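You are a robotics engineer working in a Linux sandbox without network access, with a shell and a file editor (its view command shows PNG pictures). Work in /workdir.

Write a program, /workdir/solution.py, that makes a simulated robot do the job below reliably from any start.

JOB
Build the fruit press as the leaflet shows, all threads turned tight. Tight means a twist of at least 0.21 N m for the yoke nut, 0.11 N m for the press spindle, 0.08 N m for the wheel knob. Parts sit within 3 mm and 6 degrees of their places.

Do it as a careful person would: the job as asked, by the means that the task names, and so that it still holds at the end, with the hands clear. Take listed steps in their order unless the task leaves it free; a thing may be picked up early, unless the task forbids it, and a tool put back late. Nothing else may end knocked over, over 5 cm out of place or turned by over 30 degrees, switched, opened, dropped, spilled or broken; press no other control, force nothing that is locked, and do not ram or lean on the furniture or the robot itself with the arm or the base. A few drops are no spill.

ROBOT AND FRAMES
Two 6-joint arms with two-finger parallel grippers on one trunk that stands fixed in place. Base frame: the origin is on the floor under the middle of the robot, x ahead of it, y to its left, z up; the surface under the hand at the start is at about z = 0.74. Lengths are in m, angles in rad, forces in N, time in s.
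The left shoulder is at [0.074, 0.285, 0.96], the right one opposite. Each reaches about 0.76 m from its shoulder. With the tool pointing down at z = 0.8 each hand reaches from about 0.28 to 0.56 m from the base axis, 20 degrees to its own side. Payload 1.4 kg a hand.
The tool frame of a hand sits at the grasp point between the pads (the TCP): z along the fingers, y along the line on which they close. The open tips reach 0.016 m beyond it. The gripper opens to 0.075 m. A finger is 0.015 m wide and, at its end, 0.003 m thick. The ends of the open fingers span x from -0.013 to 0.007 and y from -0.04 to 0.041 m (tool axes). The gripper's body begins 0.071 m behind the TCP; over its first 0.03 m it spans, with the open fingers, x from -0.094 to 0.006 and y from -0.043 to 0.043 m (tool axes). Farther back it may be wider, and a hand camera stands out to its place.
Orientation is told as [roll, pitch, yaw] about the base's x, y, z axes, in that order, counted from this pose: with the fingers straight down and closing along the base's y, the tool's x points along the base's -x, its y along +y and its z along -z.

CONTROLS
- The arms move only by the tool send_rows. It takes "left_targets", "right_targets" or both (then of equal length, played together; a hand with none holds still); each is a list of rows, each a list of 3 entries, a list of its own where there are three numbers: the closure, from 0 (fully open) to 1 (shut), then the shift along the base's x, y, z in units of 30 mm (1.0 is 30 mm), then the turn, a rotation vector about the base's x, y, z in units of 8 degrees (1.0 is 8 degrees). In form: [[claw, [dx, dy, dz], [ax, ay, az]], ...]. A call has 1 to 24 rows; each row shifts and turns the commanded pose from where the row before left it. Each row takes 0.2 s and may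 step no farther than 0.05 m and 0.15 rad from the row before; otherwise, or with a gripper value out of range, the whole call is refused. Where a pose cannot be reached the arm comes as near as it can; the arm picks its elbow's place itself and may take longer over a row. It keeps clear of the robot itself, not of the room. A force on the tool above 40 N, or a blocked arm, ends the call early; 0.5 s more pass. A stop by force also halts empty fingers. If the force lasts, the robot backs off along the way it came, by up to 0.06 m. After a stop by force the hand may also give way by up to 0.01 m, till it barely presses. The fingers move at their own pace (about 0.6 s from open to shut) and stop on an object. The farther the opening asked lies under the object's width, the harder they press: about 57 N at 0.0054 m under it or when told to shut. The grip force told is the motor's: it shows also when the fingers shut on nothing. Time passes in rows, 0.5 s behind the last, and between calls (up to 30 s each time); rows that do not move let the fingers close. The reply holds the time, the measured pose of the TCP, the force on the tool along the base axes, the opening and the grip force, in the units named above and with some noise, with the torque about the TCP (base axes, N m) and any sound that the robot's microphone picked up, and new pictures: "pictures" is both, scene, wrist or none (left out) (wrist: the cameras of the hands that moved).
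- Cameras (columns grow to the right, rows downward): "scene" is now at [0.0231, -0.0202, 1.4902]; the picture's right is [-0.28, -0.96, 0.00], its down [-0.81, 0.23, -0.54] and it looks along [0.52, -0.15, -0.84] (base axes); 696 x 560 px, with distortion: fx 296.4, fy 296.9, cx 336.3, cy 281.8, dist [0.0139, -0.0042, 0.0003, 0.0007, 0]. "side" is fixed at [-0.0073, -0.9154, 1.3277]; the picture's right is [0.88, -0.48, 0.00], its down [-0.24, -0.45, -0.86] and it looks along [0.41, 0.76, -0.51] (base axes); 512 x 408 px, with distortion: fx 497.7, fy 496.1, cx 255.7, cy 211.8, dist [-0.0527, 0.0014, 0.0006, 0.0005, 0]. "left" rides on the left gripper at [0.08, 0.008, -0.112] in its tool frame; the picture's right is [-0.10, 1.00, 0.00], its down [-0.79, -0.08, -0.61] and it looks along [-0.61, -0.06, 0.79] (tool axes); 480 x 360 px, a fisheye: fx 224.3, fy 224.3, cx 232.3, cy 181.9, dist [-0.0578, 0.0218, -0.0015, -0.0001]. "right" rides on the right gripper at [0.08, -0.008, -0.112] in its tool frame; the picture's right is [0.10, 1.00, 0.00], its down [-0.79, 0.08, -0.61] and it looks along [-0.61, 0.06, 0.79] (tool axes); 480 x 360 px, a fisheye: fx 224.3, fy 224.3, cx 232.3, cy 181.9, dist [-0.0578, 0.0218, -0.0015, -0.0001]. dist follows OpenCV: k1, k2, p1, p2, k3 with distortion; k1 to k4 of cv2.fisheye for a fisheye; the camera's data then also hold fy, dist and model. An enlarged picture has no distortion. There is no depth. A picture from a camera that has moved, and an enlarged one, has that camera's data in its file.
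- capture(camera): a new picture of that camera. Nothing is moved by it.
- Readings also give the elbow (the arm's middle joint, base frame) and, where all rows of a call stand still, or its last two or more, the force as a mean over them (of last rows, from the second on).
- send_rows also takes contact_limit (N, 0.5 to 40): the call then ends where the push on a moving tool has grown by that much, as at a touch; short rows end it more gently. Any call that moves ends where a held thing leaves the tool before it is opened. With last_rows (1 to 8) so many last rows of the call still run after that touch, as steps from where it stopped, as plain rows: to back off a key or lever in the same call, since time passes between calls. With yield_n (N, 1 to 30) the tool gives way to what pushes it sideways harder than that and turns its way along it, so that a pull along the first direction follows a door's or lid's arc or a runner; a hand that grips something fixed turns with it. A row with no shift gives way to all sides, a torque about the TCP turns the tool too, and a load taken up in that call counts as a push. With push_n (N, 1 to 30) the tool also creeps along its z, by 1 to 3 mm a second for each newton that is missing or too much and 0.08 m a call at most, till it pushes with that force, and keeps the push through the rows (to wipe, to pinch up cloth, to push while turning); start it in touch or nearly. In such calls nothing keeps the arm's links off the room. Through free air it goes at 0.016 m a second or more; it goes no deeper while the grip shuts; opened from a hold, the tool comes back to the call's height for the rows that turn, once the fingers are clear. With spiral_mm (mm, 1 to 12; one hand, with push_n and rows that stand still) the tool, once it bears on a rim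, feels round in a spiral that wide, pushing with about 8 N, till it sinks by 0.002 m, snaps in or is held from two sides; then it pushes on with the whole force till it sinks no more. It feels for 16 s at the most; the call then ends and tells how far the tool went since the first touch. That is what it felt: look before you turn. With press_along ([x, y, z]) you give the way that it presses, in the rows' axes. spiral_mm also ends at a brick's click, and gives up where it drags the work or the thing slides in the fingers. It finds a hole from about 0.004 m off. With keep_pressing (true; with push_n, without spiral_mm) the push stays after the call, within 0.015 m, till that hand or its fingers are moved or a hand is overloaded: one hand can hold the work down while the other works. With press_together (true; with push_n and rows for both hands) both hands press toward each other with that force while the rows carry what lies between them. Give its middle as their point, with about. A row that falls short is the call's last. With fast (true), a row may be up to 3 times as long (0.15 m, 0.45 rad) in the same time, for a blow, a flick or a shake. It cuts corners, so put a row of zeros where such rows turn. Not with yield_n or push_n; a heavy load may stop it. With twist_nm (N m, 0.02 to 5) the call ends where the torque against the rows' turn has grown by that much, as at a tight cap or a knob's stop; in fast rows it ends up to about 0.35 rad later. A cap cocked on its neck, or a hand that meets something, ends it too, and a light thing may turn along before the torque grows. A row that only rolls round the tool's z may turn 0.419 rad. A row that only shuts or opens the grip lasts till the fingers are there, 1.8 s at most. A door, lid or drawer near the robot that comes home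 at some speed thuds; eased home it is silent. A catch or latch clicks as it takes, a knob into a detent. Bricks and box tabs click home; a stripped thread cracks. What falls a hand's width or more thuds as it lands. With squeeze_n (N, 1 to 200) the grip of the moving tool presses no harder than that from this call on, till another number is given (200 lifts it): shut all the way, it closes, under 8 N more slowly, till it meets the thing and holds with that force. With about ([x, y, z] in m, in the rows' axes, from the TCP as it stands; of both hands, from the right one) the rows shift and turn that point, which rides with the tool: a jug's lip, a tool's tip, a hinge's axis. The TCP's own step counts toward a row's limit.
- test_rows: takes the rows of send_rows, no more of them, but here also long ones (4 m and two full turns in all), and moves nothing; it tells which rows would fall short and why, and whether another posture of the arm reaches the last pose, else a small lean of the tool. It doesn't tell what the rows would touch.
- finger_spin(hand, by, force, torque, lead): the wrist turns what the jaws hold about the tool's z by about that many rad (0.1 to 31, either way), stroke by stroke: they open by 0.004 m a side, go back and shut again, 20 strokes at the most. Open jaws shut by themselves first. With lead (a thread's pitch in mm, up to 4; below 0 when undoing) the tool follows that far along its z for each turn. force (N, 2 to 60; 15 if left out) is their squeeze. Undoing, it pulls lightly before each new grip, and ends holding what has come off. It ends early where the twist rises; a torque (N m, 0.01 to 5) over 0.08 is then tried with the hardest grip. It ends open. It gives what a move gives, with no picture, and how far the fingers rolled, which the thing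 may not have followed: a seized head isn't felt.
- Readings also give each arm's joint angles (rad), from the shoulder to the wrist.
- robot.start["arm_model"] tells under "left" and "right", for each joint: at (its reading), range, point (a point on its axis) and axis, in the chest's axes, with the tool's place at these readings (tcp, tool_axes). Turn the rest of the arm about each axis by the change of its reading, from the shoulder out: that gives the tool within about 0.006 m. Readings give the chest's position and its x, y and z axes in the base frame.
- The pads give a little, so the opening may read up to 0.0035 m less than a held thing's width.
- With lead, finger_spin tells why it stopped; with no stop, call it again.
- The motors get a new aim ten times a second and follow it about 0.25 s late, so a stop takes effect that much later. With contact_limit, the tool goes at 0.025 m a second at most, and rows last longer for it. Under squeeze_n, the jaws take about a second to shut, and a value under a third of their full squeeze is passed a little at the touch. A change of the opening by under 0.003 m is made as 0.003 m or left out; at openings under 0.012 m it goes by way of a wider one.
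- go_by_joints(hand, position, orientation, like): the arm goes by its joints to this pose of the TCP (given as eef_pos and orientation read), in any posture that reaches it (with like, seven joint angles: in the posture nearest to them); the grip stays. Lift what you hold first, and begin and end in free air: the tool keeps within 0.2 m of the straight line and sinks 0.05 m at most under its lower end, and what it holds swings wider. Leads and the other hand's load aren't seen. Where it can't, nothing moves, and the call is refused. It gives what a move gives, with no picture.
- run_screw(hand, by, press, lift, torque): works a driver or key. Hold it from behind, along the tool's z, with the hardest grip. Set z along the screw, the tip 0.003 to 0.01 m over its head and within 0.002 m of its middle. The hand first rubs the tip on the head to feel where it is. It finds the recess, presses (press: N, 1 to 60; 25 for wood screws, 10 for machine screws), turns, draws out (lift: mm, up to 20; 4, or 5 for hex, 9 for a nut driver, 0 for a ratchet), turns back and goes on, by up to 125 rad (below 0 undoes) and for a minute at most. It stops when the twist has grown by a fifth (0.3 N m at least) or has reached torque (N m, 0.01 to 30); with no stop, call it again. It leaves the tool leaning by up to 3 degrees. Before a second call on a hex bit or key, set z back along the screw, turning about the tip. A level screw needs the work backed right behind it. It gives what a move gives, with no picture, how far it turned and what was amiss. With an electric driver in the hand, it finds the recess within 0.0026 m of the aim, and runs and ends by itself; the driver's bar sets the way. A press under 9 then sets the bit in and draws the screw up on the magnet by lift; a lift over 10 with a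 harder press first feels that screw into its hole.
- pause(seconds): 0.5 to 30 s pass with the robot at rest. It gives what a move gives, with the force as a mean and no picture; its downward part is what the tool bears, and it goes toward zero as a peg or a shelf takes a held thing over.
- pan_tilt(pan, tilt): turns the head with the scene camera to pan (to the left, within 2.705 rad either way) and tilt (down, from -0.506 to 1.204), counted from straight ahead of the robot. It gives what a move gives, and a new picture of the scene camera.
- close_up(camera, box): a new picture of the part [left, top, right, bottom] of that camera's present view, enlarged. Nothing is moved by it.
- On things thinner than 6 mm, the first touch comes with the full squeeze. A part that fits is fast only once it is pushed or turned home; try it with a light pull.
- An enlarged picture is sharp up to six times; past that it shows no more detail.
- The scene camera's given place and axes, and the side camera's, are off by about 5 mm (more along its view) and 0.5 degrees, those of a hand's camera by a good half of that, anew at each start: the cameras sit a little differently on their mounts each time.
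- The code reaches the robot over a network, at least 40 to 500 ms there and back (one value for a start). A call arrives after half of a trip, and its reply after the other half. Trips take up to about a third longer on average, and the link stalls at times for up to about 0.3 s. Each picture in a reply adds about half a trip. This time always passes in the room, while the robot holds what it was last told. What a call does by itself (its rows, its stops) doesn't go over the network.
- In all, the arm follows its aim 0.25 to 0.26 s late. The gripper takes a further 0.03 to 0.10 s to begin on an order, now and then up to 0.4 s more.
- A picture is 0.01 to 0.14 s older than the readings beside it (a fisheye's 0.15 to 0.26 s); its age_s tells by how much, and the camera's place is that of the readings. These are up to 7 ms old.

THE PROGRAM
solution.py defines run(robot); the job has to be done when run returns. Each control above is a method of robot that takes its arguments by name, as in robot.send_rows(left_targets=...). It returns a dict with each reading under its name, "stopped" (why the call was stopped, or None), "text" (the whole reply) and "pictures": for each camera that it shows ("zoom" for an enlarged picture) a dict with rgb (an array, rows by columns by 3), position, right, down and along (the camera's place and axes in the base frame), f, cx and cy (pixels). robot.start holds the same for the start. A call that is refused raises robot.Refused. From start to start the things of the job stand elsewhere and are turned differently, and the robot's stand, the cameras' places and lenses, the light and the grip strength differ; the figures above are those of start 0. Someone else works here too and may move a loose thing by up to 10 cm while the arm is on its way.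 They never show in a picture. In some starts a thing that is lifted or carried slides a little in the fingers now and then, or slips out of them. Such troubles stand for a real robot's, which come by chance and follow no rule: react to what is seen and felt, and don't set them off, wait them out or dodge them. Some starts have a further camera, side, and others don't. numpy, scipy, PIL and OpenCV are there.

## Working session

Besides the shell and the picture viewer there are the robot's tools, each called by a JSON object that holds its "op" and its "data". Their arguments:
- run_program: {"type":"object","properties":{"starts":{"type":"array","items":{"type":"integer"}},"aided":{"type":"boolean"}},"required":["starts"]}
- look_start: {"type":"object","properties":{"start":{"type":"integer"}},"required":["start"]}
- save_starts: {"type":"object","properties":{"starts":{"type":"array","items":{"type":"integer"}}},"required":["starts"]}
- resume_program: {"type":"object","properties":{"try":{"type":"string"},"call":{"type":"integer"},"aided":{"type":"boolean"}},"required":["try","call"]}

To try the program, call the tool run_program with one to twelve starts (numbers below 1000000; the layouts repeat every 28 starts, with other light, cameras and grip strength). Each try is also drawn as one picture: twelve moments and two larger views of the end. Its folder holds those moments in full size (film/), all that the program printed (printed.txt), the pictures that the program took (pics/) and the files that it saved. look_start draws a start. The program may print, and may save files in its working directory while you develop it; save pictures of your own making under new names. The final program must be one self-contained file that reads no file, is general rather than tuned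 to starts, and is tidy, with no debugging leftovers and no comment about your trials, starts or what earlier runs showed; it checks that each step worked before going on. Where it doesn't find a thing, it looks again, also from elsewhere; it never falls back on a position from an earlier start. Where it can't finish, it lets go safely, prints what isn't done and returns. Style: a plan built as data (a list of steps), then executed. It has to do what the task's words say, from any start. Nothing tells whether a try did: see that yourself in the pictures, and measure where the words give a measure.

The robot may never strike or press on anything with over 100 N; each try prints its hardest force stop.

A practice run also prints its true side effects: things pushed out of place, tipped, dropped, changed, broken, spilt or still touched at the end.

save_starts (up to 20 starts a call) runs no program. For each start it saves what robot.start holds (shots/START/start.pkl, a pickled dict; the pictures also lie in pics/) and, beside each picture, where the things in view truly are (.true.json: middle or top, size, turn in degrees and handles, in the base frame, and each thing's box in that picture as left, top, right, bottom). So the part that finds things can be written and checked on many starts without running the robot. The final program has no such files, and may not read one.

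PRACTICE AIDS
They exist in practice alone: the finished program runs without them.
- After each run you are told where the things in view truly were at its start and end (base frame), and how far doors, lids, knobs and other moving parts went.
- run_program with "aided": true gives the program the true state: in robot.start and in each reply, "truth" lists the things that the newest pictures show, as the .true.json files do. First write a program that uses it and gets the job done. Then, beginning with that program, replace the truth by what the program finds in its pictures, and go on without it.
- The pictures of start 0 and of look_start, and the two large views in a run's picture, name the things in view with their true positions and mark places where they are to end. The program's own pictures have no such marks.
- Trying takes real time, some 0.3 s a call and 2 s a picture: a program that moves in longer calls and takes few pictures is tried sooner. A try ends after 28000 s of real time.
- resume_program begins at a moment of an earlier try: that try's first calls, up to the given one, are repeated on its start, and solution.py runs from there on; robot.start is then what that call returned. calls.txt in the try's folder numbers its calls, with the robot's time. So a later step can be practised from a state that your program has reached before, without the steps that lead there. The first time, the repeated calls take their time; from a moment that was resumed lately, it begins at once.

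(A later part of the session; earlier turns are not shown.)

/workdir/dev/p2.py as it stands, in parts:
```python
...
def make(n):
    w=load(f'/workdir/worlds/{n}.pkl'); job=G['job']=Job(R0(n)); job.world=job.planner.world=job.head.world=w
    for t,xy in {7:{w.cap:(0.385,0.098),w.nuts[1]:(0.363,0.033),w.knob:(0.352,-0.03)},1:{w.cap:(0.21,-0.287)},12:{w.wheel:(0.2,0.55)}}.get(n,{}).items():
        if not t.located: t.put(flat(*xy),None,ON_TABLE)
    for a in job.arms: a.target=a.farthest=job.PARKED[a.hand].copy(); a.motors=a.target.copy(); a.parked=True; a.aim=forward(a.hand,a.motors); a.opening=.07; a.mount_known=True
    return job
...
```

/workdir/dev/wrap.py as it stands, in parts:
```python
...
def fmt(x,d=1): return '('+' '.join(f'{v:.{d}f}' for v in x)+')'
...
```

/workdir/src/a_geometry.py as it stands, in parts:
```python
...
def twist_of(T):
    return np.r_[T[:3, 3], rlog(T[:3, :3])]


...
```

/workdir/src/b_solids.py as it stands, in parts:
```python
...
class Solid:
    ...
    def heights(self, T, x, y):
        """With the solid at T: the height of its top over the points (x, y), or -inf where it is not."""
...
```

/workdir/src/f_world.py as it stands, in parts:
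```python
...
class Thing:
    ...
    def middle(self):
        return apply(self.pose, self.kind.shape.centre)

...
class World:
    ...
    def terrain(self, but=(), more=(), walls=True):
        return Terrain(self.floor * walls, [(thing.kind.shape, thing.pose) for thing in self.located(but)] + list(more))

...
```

```bash
cd /workdir; sed -n 1,260p src/j_job.py
```

```text
# ---------------------------------------------------------------- doing the steps

class Missing(Failed):
    """A thing is not where it was thought to be."""

    def __init__(self, thing):
        super().__init__(f'the {thing.name} is not where it was')
        self.thing = thing


class Job:
    PARKED = {'left': np.array([-0.35, -0.3, 0.97, 1.37, 0, 0]), 'right': np.array([0, -0.3, 0.97, 1.37, 0, 0])}
    HOLD_DOUBTS = (doubt((1.5, 0.5, 0.3), (1, 2, 1)), doubt((3.5, 0.7, 3), (2, 6, 2)))      # as taken; after a slide
    HOVER, PRESS, SLIDE_FORCE, TORQUE_MARGIN, MOST_MISHAPS = 5 * MM, 3 * MM, 3.0, 1.5, 6
    PROBES = [(0, 0), (0, 0)] + [radius * heading(2.4 * k)[:2] for k, radius in enumerate(np.sqrt(np.linspace(0.5, 6, 22)))]

    def __init__(self, robot):
        self.world, self.arms = World(), [Arm(robot, hand) for hand in HANDS]
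        self.head, self.planner = Head(robot, self.world), Planner(self.world, self.arms)
        self.base_near = False

    # ---- getting about

    def go(self, arm, T, opening, exact):
        for _ in range(3):
            up, onward = self.planner.route(arm, T, opening)
            with contextlib.suppress(FellShort):
                if up:
                    arm.follow(up)
                if opening:
                    arm.set_opening(opening)
                return arm.arrive(onward[:-1], T) if exact else arm.follow(onward, exact=False)
        raise Failed(f'the {arm.hand} arm does not get there')

    def travel(self, arm, T, opening=None):
        for other in self.arms:
            if other is not arm:
                self.park(other)
        self.go(arm, T, opening, True)

    def park(self, arm):
        if not arm.parked:
            self.go(arm, arm.calibration.pose_at(self.PARKED[arm.hand]), None, False)
            arm.parked = True

    # ---- looking

    def look(self, arm, wanted=(), points=None, half=100):
        """Takes a picture with the hand's camera and learns from it where the hand, its load and the things are."""
        view = arm.picture(points, half)
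        camera = arm.calibration.freedom(arm.motors, arm.sides)
        view.pose, view.screens = arm.pose @ arm.mount, arm.screens()
        if arm.held:
            self.find_load(arm, view)
            view.screens.append(Item(arm.held.kind.shape, arm.pose @ arm.hold, rides=True))
        fit = self.world.fit(view, camera, wanted)
        if fit:
            mine = fit.columns[camera]
            arm.calibration.learn(arm.sides, camera, fit.amounts[mine], fit.covariance[mine, mine])
            moved, view.pose = arm.pose @ arm.mount @ inv(view.pose), arm.pose @ arm.mount
            for item in view.screens:
                item.pose = moved @ item.pose
        return view

    def find_load(self, arm, view):
        """Measures how the thing in the hand lies there."""
        if arm.emptied:
            raise Blocked(f'the {arm.held.name} has slipped out of the {arm.hand} hand')
        kind, bar = arm.held.kind, 0.0
        pivot = arm.pose @ pose(PAD, ry(np.arctan2(arm.hold[0, 2], arm.hold[2, 2])))
        for slid, hold in enumerate((arm.first_hold, arm.hold)):
            spread = np.diag(self.HOLD_DOUBTS[slid])[:, :5 if kind is STAVE else 6]
            item = Item(kind.shape, arm.pose @ hold, (Freedom(pivot, spread),))
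            fit = Fit(view, [item], None, view.screens)
            in_view = fit.count()
            fit.search()
            if item.fits and item.weakest > bar and item.seen > 0.75 * in_view and np.abs(fit.amounts).max() < 3.3:
                arm.hold = inv(arm.pose) @ fit.pose_of(item)
                arm.first_hold = arm.hold if slid else arm.first_hold
                if item.weakest > 0.58:
                    return
            bar = min(item.weakest, 0.5) + 0.12

    def sight(self, arm, thing, points):
        """A look that has to show the thing, or something that rests on it. In the rack, a stave may show faintly."""
        def shows(points, share):
            for link in thing.stack:
                link.loosen(share)
            view = self.look(arm, thing.stack, points)
            if thing.doubt[5] > 20 * DEG:
                self.world.find_turn(thing, view)
            return (any(other.shown for other in self.world.things if thing in other.stack)
                    or share > 1 and thing.support is self.world.rack and thing.support.shown and not thing.absent)
        if not (shows(points, 0.4) or shows(points, 1.5) or (shows(None, 3) and shows(points, 0.4))):
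            raise Missing(thing)

    def calibrate(self, arm):
        """Looks at the things on the arm's side from a few places, which shows the errors of its joints."""
        if arm.calibration.looks >= 2:
            return
        near = sorted(self.world.located(), key=lambda thing: norm(thing.middle - SHOULDER[arm.hand]))
        middle = np.mean([thing.middle for thing in near[:4]] + [self.world.base.middle] * 3, 0)
        for side in (0, 0.9, -0.9, 0.4, -0.4):
            T = self.planner.outlook(arm, middle, side)
            if T is not None and arm.calibration.looks < 3:
                self.travel(arm, T, 0.07)
                if not arm.mount_known:
                    arm.find_fingers()
                self.look(arm)
        if arm.calibration.looks < 2:
            raise Failed(f'the {arm.hand} camera does not show the parts')

    def prepare(self):
        for arm in self.arms:
            arm.find_fingers()
            arm.follow(np.linspace(arm.joints, self.PARKED[arm.hand], 14)[1:], exact=False)
            arm.parked = True
        self.head.survey()
        self.search()
        if not self.world.base.located:
            raise Failed('the press base cannot be found')

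    def search(self, views=()):
        """Looks with the hands' cameras for what is missing: from all sides where it got lost, and then around."""
        world, views = self.world, list(views)
        traces = [thing.trace for thing in world.missing() if thing.trace is not None]
        middles = traces or [thing.middle for thing in world.located()]
        grid = sorted((point for point in ground_grid(0.15) if point[0] > 0.15
                       and any(norm(point[:2] - middle[:2]) < 0.25 for middle in middles)),
                      key=lambda point: min([norm(point - trace) for trace in traces], default=point[0]))
        for side, point in [(side, None) for side in (0, 1.2, -1.2, 0.6) if traces] + [(0, point) for point in grid]:
            if not world.missing():
                return
            if point is None:
                point = np.r_[np.mean([thing.trace for thing in world.missing() if thing.trace is not None] or traces, 0)[:2],
                              TABLE_Z + 0.02]
            side += self.planner.whim * self.planner.chance.uniform(-0.3, 0.3)
            arm = next((arm for arm in sorted(self.arms, key=lambda arm: norm(point - SHOULDER[arm.hand]))
                        if self.planner.outlook(arm, point, side) is not None), None)
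            if arm:
                with contextlib.suppress(Failed):
                    self.calibrate(arm)
                    self.travel(arm, self.planner.outlook(arm, point, side), 0.07)
                    self.look(arm)
                    views.append(self.look(arm, (), point[None], 135))
                    world.find_missing(views[:1] + views[1:][-3:])

    def find_again(self, suspect=None):
        """Checks the loose things and the one that a hand has missed, and looks for all that are not where they were.

        One that shows nowhere else is taken to be in its place still, unless it may have fallen over."""
        for arm in self.arms:
            self.park(arm)
        view, gone = self.head.check(suspect.stack if suspect else ())
        gone |= {suspect} if suspect and suspect.slack is FALLEN else set()
        before = [(thing, thing.support, thing.local, thing.middle) for thing in gone]
        for thing, _, _, middle in before:
            thing.lose(middle)
        self.world.find_missing([view])
        self.search([view])
        for thing, support, local, _ in before:
            if thing.local is None and thing.slack is not FALLEN and not (support is self.world.rack and thing.absent):
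                thing.support, thing.local = support, local

    # ---- taking and putting

    def close_in(self, thing, grasp):
        """Brings the open fingers to a thing; gives the pose aimed at, or None where it lies too unlike what was planned."""
        arm, hold = grasp.arm, inv(grasp.pose) @ thing.pose
        self.calibrate(arm)

        def over(height):
            return raised(thing.pose @ inv(hold), height)
        terrain = self.world.terrain()
        low = self.planner.rise(apply(over(0), hand_clouds(grasp.opening)[0]), terrain, 15) - 5 * MM
        high = max(low, self.planner.headroom(arm, over(0), arm.cloud(grasp.opening), terrain))
        self.travel(arm, over(high), grasp.opening)
        self.look(arm)
        for _ in range(3):
            self.sight(arm, thing, np.vstack([apply(thing.pose, thing.kind.shape.skin[::5]), arm.pose[:3, 3]]))
            change = twist_of(inv(grasp.pose) @ over(0))
            if norm(change[:3]) > 15 * MM or norm(change[3:]) > 7 * DEG:
                return None
            miss = arm.miss(over(low))
            arm.settle(over(low), 0.3 * grasp.gap)
            if miss < 2 * grasp.gap:
                break
        arm.follow(arm.straight(over(0), 8 * MM), still=1)
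        if arm.miss(over(0)) > 4 * MM:
            raise Blocked(f'the fingers do not get around the {thing.name}')
        arm.resume(1.0)
        return over(0)

    def reach_for(self, thing, grasp):
        """Shuts the fingers on a thing; gives its pose in the hand, or None as close_in does."""
        arm, T = grasp.arm, self.close_in(thing, grasp)
        if T is None:
            return None
        aside = apply(inv(arm.pose) @ T, PAD) - PAD
        arm.jaws(0)
        if not -4.5 * MM < arm.opening - grasp.width < 2.5 * MM:
            arm.jaws(grasp.opening)
            raise Missing(thing)
        return shifted(inv(T) @ thing.pose, aside * [1, 0, 1])

    def slide(self, thing, touch, shift):
        """Presses the fingertips on a thing and draws it over the table."""
        arm, T = touch.arm, self.close_in(thing, touch)
        if T is None:
            return
        for step in np.linspace(0, 1, 4):
            joints = arm.joints_for(shifted(T, step * shift))
            push = shift / norm(shift) * 0.5 * bool(step) - UP
            arm.follow(arm.straight(shifted(T, step * shift), 5 * MM), lead=arm.lead_for(joints, self.SLIDE_FORCE * push), still=1)
        thing.put(shifted(thing.pose, (arm.pose[:3, 3] - T[:3, 3]) * [1, 1, 0]), None, ON_TABLE)
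        thing.loosen(3)
        self.let_go(thing, touch)

    def put(self, thing, move):
        """Sets the thing in the hand down in its place, feeling it through each gate on the way, and lets go."""
        arm, grasp, place, shape = move.give.arm, move.give, move.place, thing.kind.shape
        rise = self.planner.rise(apply(place.entry, shape.skin), self.world.terrain())
        gates = [(gate, play) for gate, play in place.gates if gate < rise] or [(0, 5 * MM)]
        deepest = max(7 * MM, 0.14 * norm(shape.skin[:, :2], axis=1).max())

        def over(height, aside=(0, 0)):
            return self.planner.holding(arm, shifted(place.entry @ move.fold, np.r_[aside, height]), grasp)

        def height():
            return (arm.pose @ arm.hold)[2, 3] - place.entry[2, 3]

        def look(height):
            points = apply(place.entry @ move.fold, shape.skin[::5])
            points = np.vstack([points + UP * height, points, apply(arm.pose @ arm.hold, shape.skin[::5])])
            points = np.vstack([points[points[:, 2] < points[:, 2].min() + height + 0.03], arm.pose[:3, 3]])
            if place.support:
                self.sight(arm, place.support.stack[0], points)
            else:
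                self.look(arm, (), points)

        def enter(gate, play):
            depth = min(deepest, gate + self.PRESS)
            for attempt, probe in enumerate(self.PROBES):
                aside = np.array(probe) * min(play, 1.2 * MM)
                if attempt % 3 == 0 and (play < 3 * MM or attempt):
                    arm.settle(over(gate + self.HOVER), 2 * MM)
                    look(gate + self.HOVER)
                arm.come_down(over(gate - depth, aside), depth + 9 * MM)
                if gate < 2 * MM or height() < gate - min(depth - 3.5 * MM, gate / 2):
                    return aside
            raise Failed(f'the {thing.name} does not go in')

        top = gates[0][0] + self.HOVER
        high = max(top, self.planner.headroom(arm, over(0), arm.cloud(), self.world.terrain()))
        self.travel(arm, over(high))
        for _ in range(4):
            look(height())
            aside = [enter(gate, play) for gate, play in gates][-1]
```

```bash
cd /workdir; sed -n 261,480p src/j_job.py; cat src/k_plan.py; cat dev/xscrew2.py
```

```text
            for press in (self.PRESS, 3 * self.PRESS):
                if height() > MM or press == self.PRESS:
                    arm.follow(arm.straight(over(-press, aside), 4 * MM), still=1)
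            if height() < 2.5 * MM:
                break
            arm.lift(top + self.HOVER + 3 * self.PRESS, 5 * MM)
        else:
            raise Failed(f'the {thing.name} does not go all the way down')
        T = turned_about(place.entry @ move.fold, place.entry[:3, 3], yaw_of(arm.pose @ arm.hold @ inv(place.entry @ move.fold))
                         ) if place.thread else place.pose @ move.fold
        thing.put(T, place.support, place.slack)
        if thing.kind is SPINDLE and not grasp.firm:
            thing.forget_turn()
        hold, arm.held = arm.hold, None
        if place.thread:
            self.tighten(thing, place, grasp, T @ inv(hold))
        else:
            self.let_go(thing, grasp)

    def tighten(self, thing, place, grasp, start):
        try:
            self.screw(thing, place, grasp, start)
        finally:
            self.let_go(thing, grasp)

    def screw(self, thing, place, grasp, start):
        """Turns a thing down its thread till it is tight. The hand holds it at start, and turns back between strokes."""
        arm, thread, axis, first = grasp.arm, place.thread, place.pose[:3, 3], thing.pose
        sweep, travel, flat = self.planner.sweep(arm, start, axis, -1), first[2, 3] - axis[2], np.pi / 3
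        angle = behind = 0.0        # how far the hand is turned, and how much farther the thing is

        def sunk(angle):
            return np.clip((angle + behind - np.pi) / (2 * np.pi) * thread.pitch, 0, max(travel, 0))

        def hand_at(angle, lift=0.0):
            return raised(turned_about(start, axis, -angle), lift - sunk(angle))

        def arc(to, step, lift):
            angles = np.linspace(angle, to, int(abs(to - angle) / step) + 2)[1:]
            return list(arm.joints_for(np.array([hand_at(between, lift) for between in angles])))

        snug = False
        while behind < (travel / thread.pitch + 4) * 2 * np.pi:
            before, free = angle, behind > 0 and travel - sunk(sweep) > thread.pitch + MM
            path = arc(min(sweep, angle + 0.5), 0.05, 0) if snug else arc(
                sweep, 0.41 if free else 0.145, -self.PRESS * (behind < 2 * np.pi))
            try:
                arm.follow(path, exact=False, jaws=0, fast=bool(free), twist_nm=self.TORQUE_MARGIN * thread.torque)
                stopped = False
            except Blocked:
                stopped = True
            angle = wrap(yaw_of(start @ inv(arm.pose)) - np.pi / 2) + np.pi / 2
            thing.put(raised(turned_about(first, axis, -angle - behind), -sunk(angle)), place.support, place.slack)
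            if arm.opening < grasp.width - 5 * MM:
                raise Blocked(f'the fingers have lost the {thing.name}')
            if snug and stopped and angle - before < 0.3:
                thing.tight = True
                thing.forget_turn()
                return
            snug, back = stopped, flat * ((angle + 0.15) // flat)
            if back > 0 and angle > sweep - 0.5:
                start = raised(start, grasp.pose[2, 3] - start[2, 3])
                path = arc(angle - back, 0.41, 6 * MM)
                angle, behind = angle - back, behind + back
                arm.follow([*path[:-1], *arm.descent(hand_at(angle), 6 * MM)], exact=False, jaws=grasp.opening, fast=True, still=1)
                arm.settle(hand_at(angle), 3 * MM)
        raise Failed(f'the {thing.name} does not get tight')

    def let_go(self, thing, grasp):
        """Opens the hand, lifts it off the thing and looks at that."""
        arm = grasp.arm
        arm.relax()
        arm.jaws(grasp.opening)
        arm.lift(self.planner.rise(apply(arm.pose, hand_clouds(arm.opening)[0]), self.world.terrain(), 15))
        self.sight(arm, thing, apply(thing.pose, thing.kind.shape.skin[::5]))

    def carry(self, thing, move):
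        """Makes a move. Where the thing cannot be put in its place, it goes back to where it came from."""
        arm, width = move.take.arm, move.take.width
        hold = self.reach_for(thing, move.take)
        if hold is None:
            return
        origin = next((home for home in self.world.homes(thing) if self.sits(thing, home)), Place(thing.support, thing.local))
        arm.held, arm.held_width, arm.hold, arm.first_hold, thing.local = thing, width, hold, hold, None
        thing.bound, thing.tight = move.place, False
        try:
            self.put(thing, move)
        except Failed:
            if arm.held and not arm.emptied and tilt_of(origin.pose) < 5 * DEG:
                self.put(thing, Move(move.take, move.take, origin, 0))
            raise

    def go_on_screwing(self, thing, place):
        grasp = self.planner.turning_grasp(thing)
        hold = self.reach_for(thing, grasp)
        if hold is not None:
            self.tighten(thing, place, grasp, thing.pose @ inv(hold))

    # ---- the base

    def bring_base_near(self):
        """One move toward having the base where the hands reach over it."""
        base = self.world.base
        goal, in_way = self.planner.site()
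        if in_way:
            way = [(BASE.shape, blend(base.pose, goal, share)) for share in np.linspace(0, 1, 7)]
            self.carry(in_way[0], self.planner.move_aside(in_way[0], way, goal[:3, 3]))
        elif not np.allclose(goal, base.pose):
            self.pull(self.planner.pull(goal), goal[:3, 3] - base.pose[:3, 3])
        else:
            self.base_near = True

    def pull(self, grasp, shift):
        """Drags the base by its rim, with a pull that grows till it follows."""
        arm, base = grasp.arm, self.world.base
        if self.reach_for(base, grasp) is None:
            return
        start, before, way, force, done = arm.pose, base.pose, shift / norm(shift), 4.0, 0.0
        with contextlib.suppress(Blocked):
            for _ in range(40):
                aim = min(done + 0.015, norm(shift))
                joints = arm.joints_for(shifted(start, way * aim))
                arm.follow([joints], lead=arm.lead_for(joints, way * force + UP * 4), still=1)
                moved = arm.pose[:3, 3] - start[:3, 3]
                base.put(shifted(before, moved * [1, 1, 0]), None, ON_TABLE)
                done = moved @ way
                force += (aim - done - 2 * MM) * 130
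                if done > norm(shift) - 5 * MM or force > 25 or moved[2] > 3.5 * MM:
                    break
        base.loosen(2)
        self.let_go(base, grasp)

    # ---- the steps

    def sits(self, thing, place):
        if not thing.located or thing.support is not place.support:
            return False
        off = inv(place.local) @ thing.local
        askew = abs(wrap(yaw_of(off), 2 * np.pi / thing.kind.folds)) if thing.kind.looks and not place.thread else 0
        return norm(off[:3, 3]) < 2.8 * MM and max(tilt_of(off), askew) < 5.5 * DEG

    @staticmethod
    def on_thread(thing, place):
        if not (place.thread and thing.support is place.support):
            return False
        off = inv(place.local) @ thing.local
        return norm(off[:2, 3]) < 4 * MM and off[2, 3] < place.thread.travel + 2 * MM

    def left(self, step):
        """The things of a step that are not yet as it wants them."""
        if not step.places:
            return [] if self.base_near else step.things
        return [thing for thing in step.things
                if not any(self.sits(thing, place) and (thing.tight or not place.thread) for place in step.places)]

    def advance(self, thing, step):
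        """Makes the next move that brings a thing on."""
        if not thing.located:
            raise Missing(thing)
        free = [place for place in step.places if not any(
            self.sits(other, place) or self.on_thread(other, place) for other in step.things if other is not thing)]
        started = [place for place in free if self.on_thread(thing, place)]
        if not step.places:
            self.bring_base_near()
        elif started:
            self.go_on_screwing(thing, started[0])
        elif move := self.planner.move(thing, free):
            self.carry(thing, move)
        else:
            self.slide(thing, *self.planner.slide(thing))

    def empty_hands(self):
        """Lowers what a hand still holds onto whatever is under it, and lets go."""
        for arm in self.arms:
            if arm.held:
                thing, terrain = arm.held, self.world.terrain()
                if not arm.emptied:
                    with contextlib.suppress(Failed):
                        drop = terrain.above(apply(arm.pose, arm.cloud()), 1).min()
                        arm.follow(arm.straight(raised(arm.pose, -max(drop, 0)), 8 * MM), still=1)
                thing.lose(apply(arm.pose @ arm.hold, thing.kind.shape.centre))
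                arm.held = None
                arm.relax()
                arm.jaws(arm.held_width + 8 * MM)
                arm.lift(0.04)

    def recover(self, mishap):
        """Gets the hands empty and finds out where the things are that the mishap has put in doubt."""
        self.empty_hands()
        if isinstance(mishap, Missing) and mishap.thing.located:
            self.find_again(mishap.thing)
        elif isinstance(mishap, Missing) or any(thing.trace is not None for thing in self.world.missing()):
            self.find_again()

    def do(self, step):
        """Does a step, and goes on till it has seen it done. A thing that gives trouble waits for the others."""
        order = sorted(step.things, key=lambda thing: norm(thing.middle - self.world.base.middle) if thing.located else 1)
        mishaps, mishap, thing = dict.fromkeys(order, 0), None, order[0]
        for _ in range(14 + 6 * len(order)):
            try:
                if mishap:
                    self.recover(mishap)
                mishap, left = None, self.left(step)
                if not left:
                    return
                thing = min(left, key=lambda thing: (mishaps[thing] + self.world.buried(thing), order.index(thing)))
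                self.planner.whim = min(0.7 * mishaps[thing], 2.5)
                self.advance(thing, step)
            except Failed as trouble:
                mishap = trouble
                mishaps[thing] += 1
                if mishaps[thing] > self.MOST_MISHAPS:
                    raise
        raise Failed(f'too many attempts to {step.text}')

    def retire(self):
        """Gets the hands empty and clear."""
        for action in (self.empty_hands, *(lambda arm=arm: self.park(arm) for arm in self.arms)):
            with contextlib.suppress(Failed, self.head.robot.Refused):
                action()


# ---------------------------------------------------------------- the plan

@dataclass
class Step:
    text: str
    things: list
    places: list                # each thing goes to one of these that is still free; with none, to within reach


def make_plan(world):
    """The steps of the leaflet, in its order."""
    def places(support, poses, gates_mm, thread=None):
        return [Place(support, local, tuple(np.array(gates_mm) * MM), thread) for local in poses]
    base, sieve, spindle = world.base, world.sieve, world.spindle
    pocket_depth, cap_top = SIEVE_TOP - SIEVE_FLOOR, DISH_FLOOR + SIEVE_FLOOR + BLOCK_TOP - CAP_SOCKET + CAP_HEIGHT
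    pockets = places(sieve, around(10, at(STAVE_RING, z=SIEVE_FLOOR)), [(STAVE_LENGTH, 4), (pocket_depth, 1)])
    studs = places(base, around(2, at(POST_X, z=NUT_SEAT)), [(NUT_LEAD_IN, 1.2)],
                   Thread(0.21, (STUD_TOP - NUT_LEAD_IN - NUT_SEAT) * MM, 1.5 * MM))
    spindle_thread = Thread(0.11, (POST_SHOULDER + BUSH_TOP - THREAD_FOOT - SPINDLE_LEAD_IN - cap_top) * MM, 4 * MM)
    knob_thread = Thread(0.08, (SPINDLE_TOP - KNOB_LEAD_IN - HEX_TOP - HUB_TOP) * MM, 1.5 * MM)
    return [
        Step('stand the base where the hands reach over it', [base], []),
        Step('lay the sieve in the dish', [sieve], places(base, [at(z=DISH_FLOOR)], [(4.1, 1.5)])),
        Step('stand the ten staves in the pockets', world.staves, pockets),
        Step('set the hoop over the staves', [world.hoop],
             places(sieve, [at(z=SIEVE_FLOOR + STAVE_LENGTH - HOOP_SKIRT)], [(HOOP_SKIRT, 1.5)])),
        Step('lower the block into the basket', [world.block],
             places(sieve, [at(z=SIEVE_FLOOR)], [(STAVE_LENGTH + 3, 3), (pocket_depth, 2.5)])),
        Step('set the cap on the block', [world.cap],
             places(world.block, [at(z=BLOCK_TOP - CAP_SOCKET)], [(CAP_SOCKET, 1)])),
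        Step('lay the yoke on the posts', [world.yoke],
             places(base, [at(z=POST_SHOULDER)], [(STUD_TOP - POST_SHOULDER, 0.6)])),
        Step('screw the two nuts tight', world.nuts, studs),
        Step('screw the spindle down tight', [spindle],
             places(base, [at(z=cap_top)], [(THREAD_FOOT + SPINDLE_LEAD_IN, 1)], spindle_thread)),
        Step('set the wheel on the spindle', [world.wheel],
             places(spindle, [at(z=HEX_TOP)], [(SPINDLE_TOP - HEX_TOP, 2.5), (SQUARE_TOP - HEX_TOP, 0.6)])),
        Step('screw the knob tight', [world.knob],
             places(spindle, [at(z=HEX_TOP + HUB_TOP)], [(KNOB_LEAD_IN, 1.2)], knob_thread))]


def run(robot):
    job = Job(robot)
    plan = make_plan(job.world)
    try:
        job.prepare()
        for step in plan:
            job.do(step)
    except (Failed, robot.Refused) as trouble:
        print(f'Stopped: {trouble}.')
    job.retire()
    undone = [step.text for step in plan if job.left(step)]
    print('Not done: ' + '; '.join(undone) if undone else 'The press is built.')
from wrap import *
prod=Job.screw
def xs(job,thing,place,grasp,start):
    if thing.kind is not KNOB: return prod(job,thing,place,grasp,start)
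    save('xscrew',(thing,place,grasp,start))
    arm=grasp.arm; axis=place.pose[:3,3]; first=thing.pose; h0=first[2,3]-axis[2]
    for d in range(3,22,3):
        arm.follow(arm.straight(raised(start,-d*MM),3*MM),still=1); h=arm.pose[2,3]-start[2,3]; log('AT probe',d,round(h*1e3,1))
        if -h<d*MM-6*MM: break
    h+=h0
    stroke=np.pi/3*min(3,job.planner.sweep(arm,start,axis,-1)//(np.pi/3)); log('AT stroke',stroke,'h',h)
    def path(a0,a1,z0,z1,step):
        n=int(abs(a1-a0)/step)+1
        return arm.joints_for(np.array([raised(turned_about(start,axis,-a),z-h0) for a,z in zip(np.linspace(a0,a1,n+1)[1:],np.linspace(z0,z1,n+1)[1:])]))
    def ang(): return wrap(yaw_of(start@inv(arm.pose))-1.5)+1.5
    def where(t):
        log('AT',t,f'h {(arm.pose[2,3]-start[2,3]+h0)*1e3:.1f} yaw {np.degrees(ang()):.1f} M {arm.moment[2]:.2f} F',fmt(arm.force,0),f'w {arm.opening*1e3:.1f}')
        assert abs(arm.opening-grasp.width)<5*MM,'lost'
    behind=0; dz=(1.5 if thing.kind is SPINDLE else .6)*MM*stroke/np.pi
    for k in range(36):
        press=3*MM*(k<3)
        arm.jaws(0); where(f'grip {k}')
        try: arm.follow(path(0,stroke,h-press,h-dz-press,.14),exact=False,twist_nm=1.5*place.thread.torque); where(f'turned {k}')
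        except Blocked:
            where('blocked'); a=ang(); a0=a; n=0
            while a<stroke+.1 and n<30:
                arm.follow(path(a,a+.035,h-dz*a/stroke,h-dz*a/stroke,.06),exact=False,still=2); a+=.035; n+=1; where(f'a {a:.2f}')
                if abs(arm.moment[2])>(.4 if thing.kind is SPINDLE else 1.2) or 'crack' in G['last']['text']:
                    thing.tight=True; break
            if thing.tight:
                thing.put(raised(turned_about(first,axis,-ang()-behind),h-h0),place.support,doubt((.4,.4,2),(.7,.7,45 if thing.kind is SPINDLE else 2))); save('tight',(thing,place,grasp,start)); return
        behind+=stroke; h-=dz
        start=raised(start,grasp.pose[2,3]-start[2,3]); T=raised(start,h-h0); arm.follow([*path(stroke,0,h+6*MM,h+6*MM,.41)[:-1],*arm.descent(T,6*MM)],exact=False,fast=True,jaws=grasp.opening,still=1); arm.settle(T,3*MM)
        thing.put(raised(turned_about(first,axis,-behind),h-h0),place.support,doubt((.2,.2,1.5),(.4,.4,4)))
        job.look(arm,[thing],apply(thing.pose,thing.kind.shape.skin))
        if thing.shown: h=thing.pose[2,3]-axis[2]
        log('AT seen',k,thing.shown,round(h*1e3,1))
        assert h>-12*MM
    raise KeyError('never tight')
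Job.screw=xs
```

```bash
cd /workdir; cat dev/wrap.py dev/drop.py dev/sm.py dev/ov.py dev/lib.py dev/p2.py dev/allplan.sh
```

```text
import lib
from lib import *
import gzip,hashlib,traceback
KINDS={k.name:k for k in vars(lib).values() if isinstance(k,Kind)}
G=dict(n=0,job=None,fits=[],last=None,pic=0)
def log(*a):
    with open('log.txt','a') as f: print(f"[{G['n']}]",*a,file=f)
def crash():
    t=traceback.format_exc(); log(t); print(f"[{G['n']}]",t.strip().split('\n')[-1][:100])
class Proxy:
    def __init__(s,r): s._r=r; s.start=r.start; s.Refused=r.Refused
    def __getattr__(s,name):
        f=getattr(s._r,name)
        def g(**k):
            r=f(**k); G['n']+=1
            if 'left_eef_pos' not in r:
                os.makedirs('looks',exist_ok=True); p=dict(next(iter(r['pictures'].values()))); p['rgb']=cv2.imencode('.png',p['rgb'])[1]; pickle.dump(p,open(f"looks/{G['n']:04d}.pic",'wb')); return r
            G['last']=r; G['nm']=G['n']
            extra=[l for l in r.get('text','').split('\n') if not l.startswith(('left_','right_','time','chest','head')) and 'joints allow' not in l and 'stops so far' not in l and 'icture' not in l and l.strip()]
            if extra or r.get('stopped'): log('TEXT',r.get('stopped'),' | '.join(extra)[:400])
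            return r
        return g
def key(r): return hashlib.md5(repr([r['time'],list(r['left_eef_pos']),list(r['right_eef_pos'])]).encode()).hexdigest()[:12]
def save(tag,extra=None,path=None):
    job=G['job']
    for a in job.arms: a.lens.rgb=a.lens.gx=a.lens.gy=None
    class P(pickle.Pickler):
        def persistent_id(s,o): return 'robot' if isinstance(o,Proxy) else 'FALLEN' if o is FALLEN else 'ON_TABLE' if o is ON_TABLE else o.name if isinstance(o,Kind) and o.name in KINDS else None
    os.makedirs('/workdir/states',exist_ok=True); k=key(G['last'])
    if not path and G.get('n0')==G['n']: return
    with gzip.open(path or f'/workdir/states/{k}.pkl','wb',1) as f: P(f).dump((job,G['nm'],extra))
    if not path: log('STATE',tag,k,'call',G['nm'],'t',G['last']['time'])
def load(k,robot=None):
    class P(pickle.Unpickler):
        def persistent_load(s,i): return robot if i=='robot' else FALLEN if i=='FALLEN' else ON_TABLE if i=='ON_TABLE' else KINDS[i]
    with gzip.open(k if '/' in k else f'/workdir/states/{k}.pkl','rb') as f: return P(f).load()
def hook(cls,name,before=None,after=None):
    f=getattr(cls,name)
    def g(s,*a,**k):
        if before: before(s,*a,**k)
        r=f(s,*a,**k)
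        if after: after(s,r,*a,**k)
        return r
    setattr(cls,name,g)
def fmt(x,d=1): return '('+' '.join(f'{v:.{d}f}' for v in x)+')'
def ms(i): return f'{i.seen}/{i.match*100:.0f}/{i.weakest*100:.0f}'
def sent(a,r,rows,**k):
    T=a.calibration.pose_at(a.target); P=a.pose
    log(f' {a.hand[0]} rows{len(rows)} z{(P[2,3]-TABLE_Z)*1e3:.0f} lag',fmt((apply(P,PAD)-apply(T,PAD))*1e3),fmt(np.degrees(rlog(P[:3,:3]@T[:3,:3].T))),'F',fmt(a.force,0),'M',fmt(a.moment,2),f'w{a.opening*1e3:.1f}')
def refined(f,r,*a,**k):
    if f not in G['fits']: G['fits'].append(f)
def before_look(j,arm,*a,**k):
    if isinstance(arm.robot,Proxy): os.makedirs('looks',exist_ok=True); save('',(arm,a,k),f"looks/{G['n']+1:04d}.pkl")
    G['fits']=[]; G['was']=(arm.pose,arm.hold,{t:t.pose for t in j.world.located()}); G['t0']=time.process_time()
def after_look(j,view,arm,wanted=(),points=None,half=0):
    P,H,was=G['was']; ts=[t for t in j.world.things if t.sighting and t.sighting.seen>=12 and t.located]; ts=sorted(ts,key=lambda t:(t not in wanted,-t.sighting.seen))[:4]
    s=' '.join(f"{t.name.split()[-1]}:{ms(t.sighting)}"+(fmt((t.middle-apply(was[t],t.kind.shape.centre))*1e3) if t in wanted else '') for t in ts)
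    mine=[f for f in G['fits'] if f.camera is None]
    h=f" held {ms(mine[-1].items[0])} d"+fmt(twist_of(pose(-PAD)@arm.hold@inv(H)@pose(PAD))*U) if arm.held and mine else ''
    log(' LOOK',arm.hand[0],'corr',fmt((arm.pose[:3,3]-P[:3,3])*1e3),fmt(np.degrees(rlog(arm.pose[:3,:3]@P[:3,:3].T))),s+h,f"{time.process_time()-G['t0']:.1f}s")
    items=[Item(t.kind.shape,t.pose) for t in j.world.in_view(view)]+([Item(arm.held.kind.shape,arm.pose@arm.hold)] if arm.held else [])
    if items:
        F=Fit(view,items,None,arm.screens()); F._sample()
        if len(F.owner):
            px,nn,_=F._linearise(); wh,st=view.edges_across(px,nn,2.5); F.hits=(np.minimum(2*st,1)*np.exp(-.5*(wh/.9)**2)).max(1)
        os.makedirs('ov',exist_ok=True); cv2.imwrite(f"ov/{G['n']:04d}.jpg",draw(F,1.5),[1,88])
hook(Arm,'_send',after=sent); hook(Fit,'refine',after=refined); hook(Job,'look',before_look,after_look)
def bcarry(j,thing,m): log('CARRY',thing.name,m.take.arm.hand,f'tilt {np.degrees(tilt_of(m.take.pose)):.0f}/{np.degrees(tilt_of(m.give.pose)):.0f} gaps {m.take.gap*1e3:.0f}/{m.give.gap*1e3:.0f} cost {m.cost:.1f} to',m.place.support.name if m.place.support else 'table',fmt(m.place.local[:3,3]*1e3,0)); save('carry')
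def acarry(j,r,thing,m):
    if thing.located: log('PLACED',thing.name,fmt(twist_of(inv(m.place.pose@m.fold)@thing.pose)*U))
hook(Job,'carry',bcarry,acarry)
hook(Job,'put',lambda j,t,m:save('put',(t,m)))
hook(Job,'screw',lambda j,*a:save('screw',a),lambda j,r,t,*a:log('SCREWED',t.name,t.tight))
hook(Job,'pull',lambda j,g,s:(log('PULL',fmt(s*1e3)),save('pull')))
hook(Job,'slide',lambda j,t,g,s:(log('NOTE slide',t.name,g.arm.hand,f'{np.degrees(tilt_of(g.pose)):.0f}',fmt(t.middle*1e3,0),fmt(s*1e3)),save('slide')),lambda j,r,t,g,s:log('NOTE slid',fmt(t.middle*1e3,0)))
hook(Arm,'find_fingers',after=lambda a,r:log('fingers',a.hand,a.mount_known,fmt(a.mount[:3,3]*1e3)))
hook(Job,'find_again',lambda j,s=None:log('MISSING',s and s.name,[t.name for t in j.world.missing()]),lambda j,r,s=None:log('NOTE still missing',[t.name for t in j.world.missing()]))
hook(World,'set_at',after=lambda w,r,t,T,s:log('FOUND' if w.spare is not None else 'found',t.name,fmt(t.middle*1e3,0),f'tilt {np.degrees(tilt_of(t.pose)):.0f}',t.support and t.support.name))
hook(Job,'do',lambda j,s:log('STEP',s.text))
hook(Job,'recover',lambda j,m:(log('NOTE mishap',m),save('recover',str(m))))
def begin(robot):
    robot=Proxy(robot); G['last']=robot.start
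    if robot.start['time']==0:
        job=G['job']=Job(robot); job.prepare(); log('missing',[t.name for t in job.world.things if not t.located]); save('prepared'); return job,None
    k=key(robot.start)
    if not os.path.exists(f'/workdir/states/{k}.pkl'):
        c=[(abs(float(l.split()[-1])-robot.start['time']),-int(f.split('/')[-2][:3]),l.split()[3]) for f in glob.glob(f'/workdir/runs/*_start{START()}/log.txt') for l in open(f) if '] STATE' in l]
        k=min(c)[2]; log('nearest state',min(c))
    job,G['n'],extra=load(k,robot); G['job']=job; G['n0']=G['nm']=G['n']
    for a in job.arms:
        m=a.motors; a.take(robot.start); log('resumed',fmt(np.degrees(a.motors-m),2))
    return job,extra

def START(): return int(os.getcwd().split('start')[-1].split('_')[0])
class Replay:
    def __init__(s,d,n): s.d,s.n=d,n
    def pic(s):
        p=pickle.load(open(f'{s.d}/looks/{s.n:04d}.pic','rb')); p['rgb']=cv2.imdecode(p['rgb'],1); s.n+=1; return p
    def capture(s,camera): return {'pictures':{camera:s.pic()}}
    def close_up(s,**k): return {'pictures':{'zoom':s.pic()}}
def replay(d,n):
    job,_,(arm,a,k)=load(f'{d}/looks/{n:04d}.pkl',Replay(d,n)); G['job']=job; G['n']=n; return job,arm,a,k
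# dev only: lets a carried thing go after some rows, to practise finding it
from wrap import *
send0=Arm._send
def send(a,rows,**k):
    n=G.get('drop')
    if n is None or not a.held: return send0(a,rows,**k)
    if n>=len(rows): G['drop']=n-len(rows); return send0(a,rows,**k)
    G['drop']=None; c=1-(a.held_width+5*MM)/WIDEST
    try: send0(a,rows[:n]+[[c]+r[1:] for r in rows[n:n+2]]+[[1,[0,0,0],[0,0,0]]]*3,**k)
    except Blocked: pass
    a.resume(1.0); a.take(a.robot.pause(seconds=1)); log('NOTE dropped',a.held.name,'from',fmt((apply(a.pose@a.hold,a.held.kind.shape.centre)-UP*TABLE_Z)*1e3,0))
    raise Blocked('dropped')
Arm._send=send
def bfind(w,views):
    if w.spare is None: return
    os.makedirs('finds',exist_ok=True)
    vs=[(dict(rgb=cv2.imencode('.png',view.rgb)[1],f=view.focal[0],fy=view.focal[1],cx=view.centre[0],cy=view.centre[1],model=view.model,dist=view.dist,position=view.pose[:3,3],right=view.pose[:3,0],down=view.pose[:3,1],along=view.pose[:3,2]),[(i.shape is PALM,i.pose) for i in view.screens]) for view in views]
    save('',vs,f"finds/{G['n']:04d}.pkl")
hook(World,'find_missing',bfind)
def show_truth(robot,p):
    t=robot._r.capture(camera='scene').get('truth') or []; G['n']+=1
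    t=sorted([x for x in t if 'centre' in x],key=lambda x:norm(np.array(x['centre'][:2])-p[:2]))[:6]
    for x in t: log('TRUTH',{k:v for k,v in x.items() if k!='box'})
import sys,re
# compact summary of a run's log: one line per carry
for d in sys.argv[1:]:
    print('==',d); cur=None; out=[]
    for l in open(d+'/log.txt'):
        m=re.match(r'\[(\d+)\] (.*)',l)
        if not m:
            if re.match(r'\w+[.\w]*: ',l): out.append('  !'+l.strip()[:150])
            continue
        n,t=int(m[1]),m[2]
        if t.startswith('CARRY'): cur=dict(n=n,looks=0,moves=0,put=None); out.append(f"{n} "+re.sub(r' (tilt|gaps|cost)','',t[6:].split(' to ')[0])+(' >table' if 'to table' in t else ' >home' if ('to rack' in t or 'to holder' in t) else ''))
        elif t.startswith('STATE put') and cur: cur['put']=n; cur['looks0']=cur['looks']; out[-1]+=f' put@{t.split()[4]}'
        elif t.startswith('STATE carry'): out[-1]+=f' @{t.split()[4]}'
        elif t.startswith('STATE screw') and out: out[-1]+=f' screw@{t.split()[4]}'
        elif t.startswith(' LOOK') and cur: cur['looks']+=1
        elif t.startswith('PLACED'): out[-1]+=f" calls {(cur['put'] or n)-cur['n']}+{n-(cur['put'] or n)} looks {cur['looks']} "+t[t.index('('):]
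        elif t.startswith(('PULL','MISSING','FOUND','TEXT','missing','NOTE','SCREW')) and t!='missing []' and t.strip()!='TEXT None stops so far: 1': out.append(f'  {n} {t[:130]}')
    print('\n'.join(out))
import cv2,numpy as np,sys
d=sys.argv[1]; ns=list(map(int,sys.argv[2:])); w=620 if len(ns)<=4 else 430; c=2 if len(ns)<=4 else 3
ims=[cv2.putText(cv2.resize(cv2.imread(f'/workdir/runs/{d}/ov/{n:04d}.jpg'),(w,w),interpolation=cv2.INTER_AREA),str(n),(5,20),0,.7,(0,255,255),2) for n in ns]
ims+=[ims[0]*0]*(-len(ims)%c)
cv2.imwrite('/workdir/v/a.png',np.vstack([np.hstack(ims[k:k+c]) for k in range(0,len(ims),c)]))
import sys,glob,json,pickle,time,os
for _f in sorted(glob.glob('/workdir/src/*.py')): exec(compile(open(_f).read(),_f,'exec'))
np.set_printoptions(precision=4,suppress=True,linewidth=170)
U=np.r_[[1000]*3,[57.3]*3]
def loadpic(path):
    if path.endswith('.png'): path=path[:-4]
    p=json.load(open(path+'.json')); p['rgb']=cv2.imread(path+'.png')[...,::-1].copy(); return p
def draw(F,k=2,gamma=0.7,im=None):
    if im is None: im=cv2.resize((255*(F.view.rgb[...,::-1]/255.)**gamma).astype('uint8'),None,fx=k,fy=k,interpolation=cv2.INTER_CUBIC)
    if len(getattr(F,'owner',[])):
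        px=F.view.project(F._points()[0]); hits=F.hits if len(getattr(F,'hits',[]))==len(px) else np.zeros(len(px))
        for u,h in zip(px,hits):
            cv2.circle(im,tuple(int(v) for v in ((u+.5)*k-.5)*16),12,(0,255,0) if h>.5 else (0,0,255),-1,cv2.LINE_AA,4)
    return im
def truth(s): 
    out={}
    for f in glob.glob(f'/workdir/shots/{s}/pics/*.true.json'):
        t=json.load(open(f)); 
        for x in (t if isinstance(t,list) else t['things']): out[x['name'],tuple(x['centre'])]=x
    return list(out.values())
DEBUG=os.environ.get('DEBUG')
# the whole job on a perfect kinematic robot, without pictures

from wrap import *
W=sys.modules["wrap"]; W.log=lambda *a:None; W.save=lambda *a,**k:None
OUT=[]; S=dict(width=None,rows=0,turn=0)
class R0:
    def __init__(s,n): s.start=pickle.load(open(f'/workdir/shots/{n}/start.pkl','rb'))
def send(a,rows,**k):
    S['rows']+=len(rows)+5; a.motors=a.target-a.play*a.sides
    a.opening=max((1-a.closure)*WIDEST,S['width'] if a.closure==1 else 0)
    if 'twist_nm' in k:
        th,pl=S['screw']; S['turn']+=th.pose[2,3]-pl.pose[2,3]<.0004
        if S['turn']>0:
            if S['turn']>1: a.target=S['t']; a.motors=a.target-a.play*a.sides
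            else: a.target=(S['t']+a.target)/2; a.motors=a.target-a.play*a.sides
            S['t']=a.target; raise Blocked('twist')
    S['t']=a.target
Arm._send=send
class Seen: fits=True
def look(j,arm,wanted=(),points=None,half=0):
    arm.calibration.looks+=1
    for t in j.world.things: t.sighting=Seen; t.doubt=np.minimum(t.doubt,.01) if t.doubt is not None else None
Job.look=look
def rf(j,t,g): S['width']=g.width; S['turn']=0
hook(Job,'reach_for',rf); hook(Job,'screw',lambda j,t,p,*a:S.update(screw=(t,p)))
def bc(j,th,mv):
    a=mv.take.arm; OUT.append((th.name.split()[-1][:5]+':' if th.kind is not STAVE else '')+f'{a.hand[0]}{np.degrees(tilt_of(mv.take.pose)):.0f}'+('' if mv.take.firm else 'm')+('' if mv.take.gap>.009 else f'g{mv.take.gap*1e3:.0f}')+('' if mv.give.gap>.009 else f'G{mv.give.gap*1e3:.0f}')+(f's{j.planner.sweep(a,mv.give.pose,mv.place.pose[:3,3],-1):.1f}' if mv.place.thread else '')+('>' if mv.place.support in (None,j.world.rack,j.world.holder) else ''))
hook(Job,'carry',bc)
hook(Job,'pull',lambda j,g,s:OUT.append(f'pull{norm(s)*1e3:.0f}{g.arm.hand[0]}'))
hook(Job,'slide',lambda j,t,g,s:OUT.append(f'SLIDE {t.name} {g.arm.hand[0]}{np.degrees(tilt_of(g.pose)):.0f} {fmt(s*1e3,0)}'))
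def rec(j,m): raise KeyError(m)
Job.recover=rec
def make(n):
    w=load(f'/workdir/worlds/{n}.pkl'); job=G['job']=Job(R0(n)); job.world=job.planner.world=job.head.world=w
    for t,xy in {7:{w.cap:(0.385,0.098),w.nuts[1]:(0.363,0.033),w.knob:(0.352,-0.03)},1:{w.cap:(0.21,-0.287)},12:{w.wheel:(0.2,0.55)}}.get(n,{}).items():
        if not t.located: t.put(flat(*xy),None,ON_TABLE)
    for a in job.arms: a.target=a.farthest=job.PARKED[a.hand].copy(); a.motors=a.target.copy(); a.parked=True; a.aim=forward(a.hand,a.motors); a.opening=.07; a.mount_known=True
    return job
def whole(job):
    for st in make_plan(job.world): job.do(st)
if __name__=='__main__':
  for n in map(int,sys.argv[1:]):
    t0=time.time(); OUT.clear(); S['rows']=0; job=make(n)
    try: whole(job)
    except KeyError as e: e=e.args[0]; OUT.append('FAILED '+str(e)+' @'+'<'.join(f.name for f in traceback.extract_tb(e.__traceback__)[::-1] if f.name!='g')[:40])
    print(n,' '.join(OUT),f"[{S['rows']*.2:.0f}s {time.time()-t0:.0f}cpu]",flush=True)
export OMP_NUM_THREADS=1 OPENBLAS_NUM_THREADS=1; cd /workdir/dev
python3 p2.py {0..9} > /tmp/pa.txt 2>&1 & python3 p2.py {10..19} > /tmp/pb.txt 2>&1; wait; cat /tmp/pa.txt /tmp/pb.txt
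```

```bash
cd /workdir; export OMP_NUM_THREADS=1 OPENBLAS_NUM_THREADS=1; grep -h "out of reach" runs/03*/log.txt | head -8 | cut -c1-420; cd dev; cat > q1.py <<'E'
from p2 import *
for n in range(20):
    w=make(n).world
    o=[]
    for t in w.things[:12]:
        if t.located:
            d=min(norm(t.middle[:2]-SHOULDER[h][:2]) for h in HANDS)
            if d>.56: o.append(f"{t.name.split()[-1]} {d*1e3:.0f} {fmt(t.middle[:2]*1e3,0)}")
    print(n,'; '.join(o))
E
python3 q1.py
```

```text
[412] TEXT None right hand out of reach, approached as far as the arm can: row 15 (row 15: joint 4 at its end (1 is at the shoulder); short by 0.01 m and 0.017 rad)
[366] TEXT None left hand out of reach, approached as far as the arm can: row 9 (row 9: the arm can't take that pose from this posture; short by 0.021 m and 0.035 rad)
[371] TEXT None left hand out of reach, approached as far as the arm can: row 1 (row 1: the arm can't take that pose from this posture; short by 0.033 m and 0.035 rad)
[379] TEXT None left hand out of reach, approached as far as the arm can: row 1 (row 1: the arm can't take that pose from this posture; short by 0.024 m and 0.052 rad)
[384] TEXT None left hand out of reach, approached as far as the arm can: row 1 (row 1: the arm can't take that pose from this posture; short by 0.037 m and 0.035 rad)
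[392] TEXT None left hand out of reach, approached as far as the arm can: row 1 (row 1: the arm can't take that pose from this posture; short by 0.022 m and 0.052 rad)
[397] TEXT None left hand out of reach, approached as far as the arm can: row 1 (row 1: the arm can't take that pose from this posture; short by 0.036 m and 0.035 rad)
[405] TEXT None left hand out of reach, approached as far as the arm can: row 1 (row 1: the arm can't take that pose from this posture; short by 0.025 m and 0.052 rad)
0 hoop 674 (693 71); wheel 633 (692 257)
1 hoop 668 (662 10)
2 hoop 583 (592 60)
3 hoop 705 (758 202)
4 hoop 669 (712 148)
5 wheel 567 (606 148)
6 hoop 632 (643 56)
7 hoop 672 (720 172); wheel 622 (681 336)
8 hoop 630 (652 87); wheel 571 (628 244)
9 hoop 563 (570 62)
10 hoop 625 (668 154); wheel 586 (645 312)
11 base 586 (619 -124); hoop 696 (717 70); block 603 (658 -379); wheel 630 (690 280)
12 block 651 (654 35); holder 676 (700 -82)
13 base 567 (583 -80); hoop 686 (720 111); block 601 (661 -292); wheel 624 (683 340); nut 727 (783 223)
14 hoop 615 (609 -22)
15 hoop 582 (602 88)
16 base 566 (594 -111); hoop 707 (756 174); block 600 (649 -412)
17 hoop 589 (589 40)
18 hoop 609 (592 4)
19 hoop 669 (677 42)
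```

```bash
cd /workdir; export OMP_NUM_THREADS=1 OPENBLAS_NUM_THREADS=1; grep -h "NOTE slid" runs/031_start1[23]/log.txt | head; grep -h "^12 \|^13 \|^3 \|^16 " /tmp/pa.txt /tmp/pb.txt; ls shots/12/pics; cd dev; cat > q1.py <<'E'
from p2 import *
ims=[]
for n in (12,13,3,16):
    w=make(n).world; h=w.terrain().heights.astype(float)*.25
    im=cv2.applyColorMap((np.sqrt(h.clip(0,200)/200)*255).astype('uint8'),cv2.COLORMAP_VIRIDIS)[250:1100,400:1500][::-1,::-1]
    ims.append(cv2.resize(im,None,fx=.62,fy=.62,interpolation=cv2.INTER_AREA))
cv2.imwrite('/workdir/v/a.png',np.vstack([np.hstack(ims[:2]),np.hstack(ims[2:])]))
w=make(12).world; print(twist_of(inv(w.rack.pose)@w.yoke.pose)*U)
E
python3 q1.py
```

```text
[220] NOTE slide yoke right 20 (573 -142 752) (-3.7 29.8 0.0)
[246] NOTE slide yoke right 25 (573 -143 752) (-3.7 29.8 0.0)
[260] NOTE slid (563 -130 752)
[260] NOTE slide yoke right 20 (563 -130 752) (-3.7 29.8 0.0)
[285] NOTE slide yoke right 20 (573 -142 752) (-3.7 29.8 0.0)
[298] NOTE slid (563 -129 752)
[298] NOTE slide yoke right 20 (563 -129 752) (-3.7 29.8 0.0)
[324] NOTE slide yoke right 25 (573 -142 752) (27.6 -11.7 0.0)
[338] NOTE slid (573 -142 752)
[338] NOTE slide yoke right 25 (573 -142 752) (27.7 -11.6 0.0)
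3 cap:r0> nut:r0> nut:r20> pull160r sieve:l10 r20 r0 r0 r10 r0 r10 r10 r10 r10G6 r20 SLIDE hoop l45 (-100 -10 0) hoop:l30 block:r20 cap:r0 yoke:r20m> yoke:r10 nut:r0s3.2 nut:r20s2.4 spind:r10s2.1 wheel:l30 knob:r10s2.7 [1328s 28cpu]
12 cap:l0> nut:l0> pull170l sieve:l0 r10 r0 r10 r10G6 r20 r20 r20 r20 r40 r20> l30 hoop:l0 block:l50 cap:l0 SLIDE yoke r20 (-4 30 0) yoke:r10 nut:l0s3.2 nut:l20s2.2 spind:r60s2.2 wheel:l20 knob:l10g6s2.8 [1339s 31cpu]
13 cap:r0> nut:l10> knob:r0> pull170r sieve:l20 r0 r0 r10 r10 r0 r0 r10 r10 r10G6 r20 hoop:l50 block:r30 cap:r0 yoke:r10 nut:r10s3.2 SLIDE second nut l60 (-100 0 0) nut:l40s2.2 spind:r20s2.0 wheel:l40 knob:r20s2.4 [1323s 27cpu]
16 cap:r0> nut:r10> pull180r sieve:l20 r0 r0 r0 r10 r10 r0 r10 r10 r10G6 r20 SLIDE hoop l45 (-99 12 0) hoop:l30 block:r30 cap:r0 yoke:r0 nut:r0s3.2 nut:r10s3.0 spind:r20s2.2 wheel:l40 knob:r20s2.7 [1269s 26cpu]
000_left.json
000_left.png
000_left.true.json
000_right.json
000_right.png
000_right.true.json
000_scene.json
000_scene.png
000_scene.true.json
000_side.json
000_side.png
000_side.true.json
[73.6371 28.6609  0.      0.      0.     91.4167]
```

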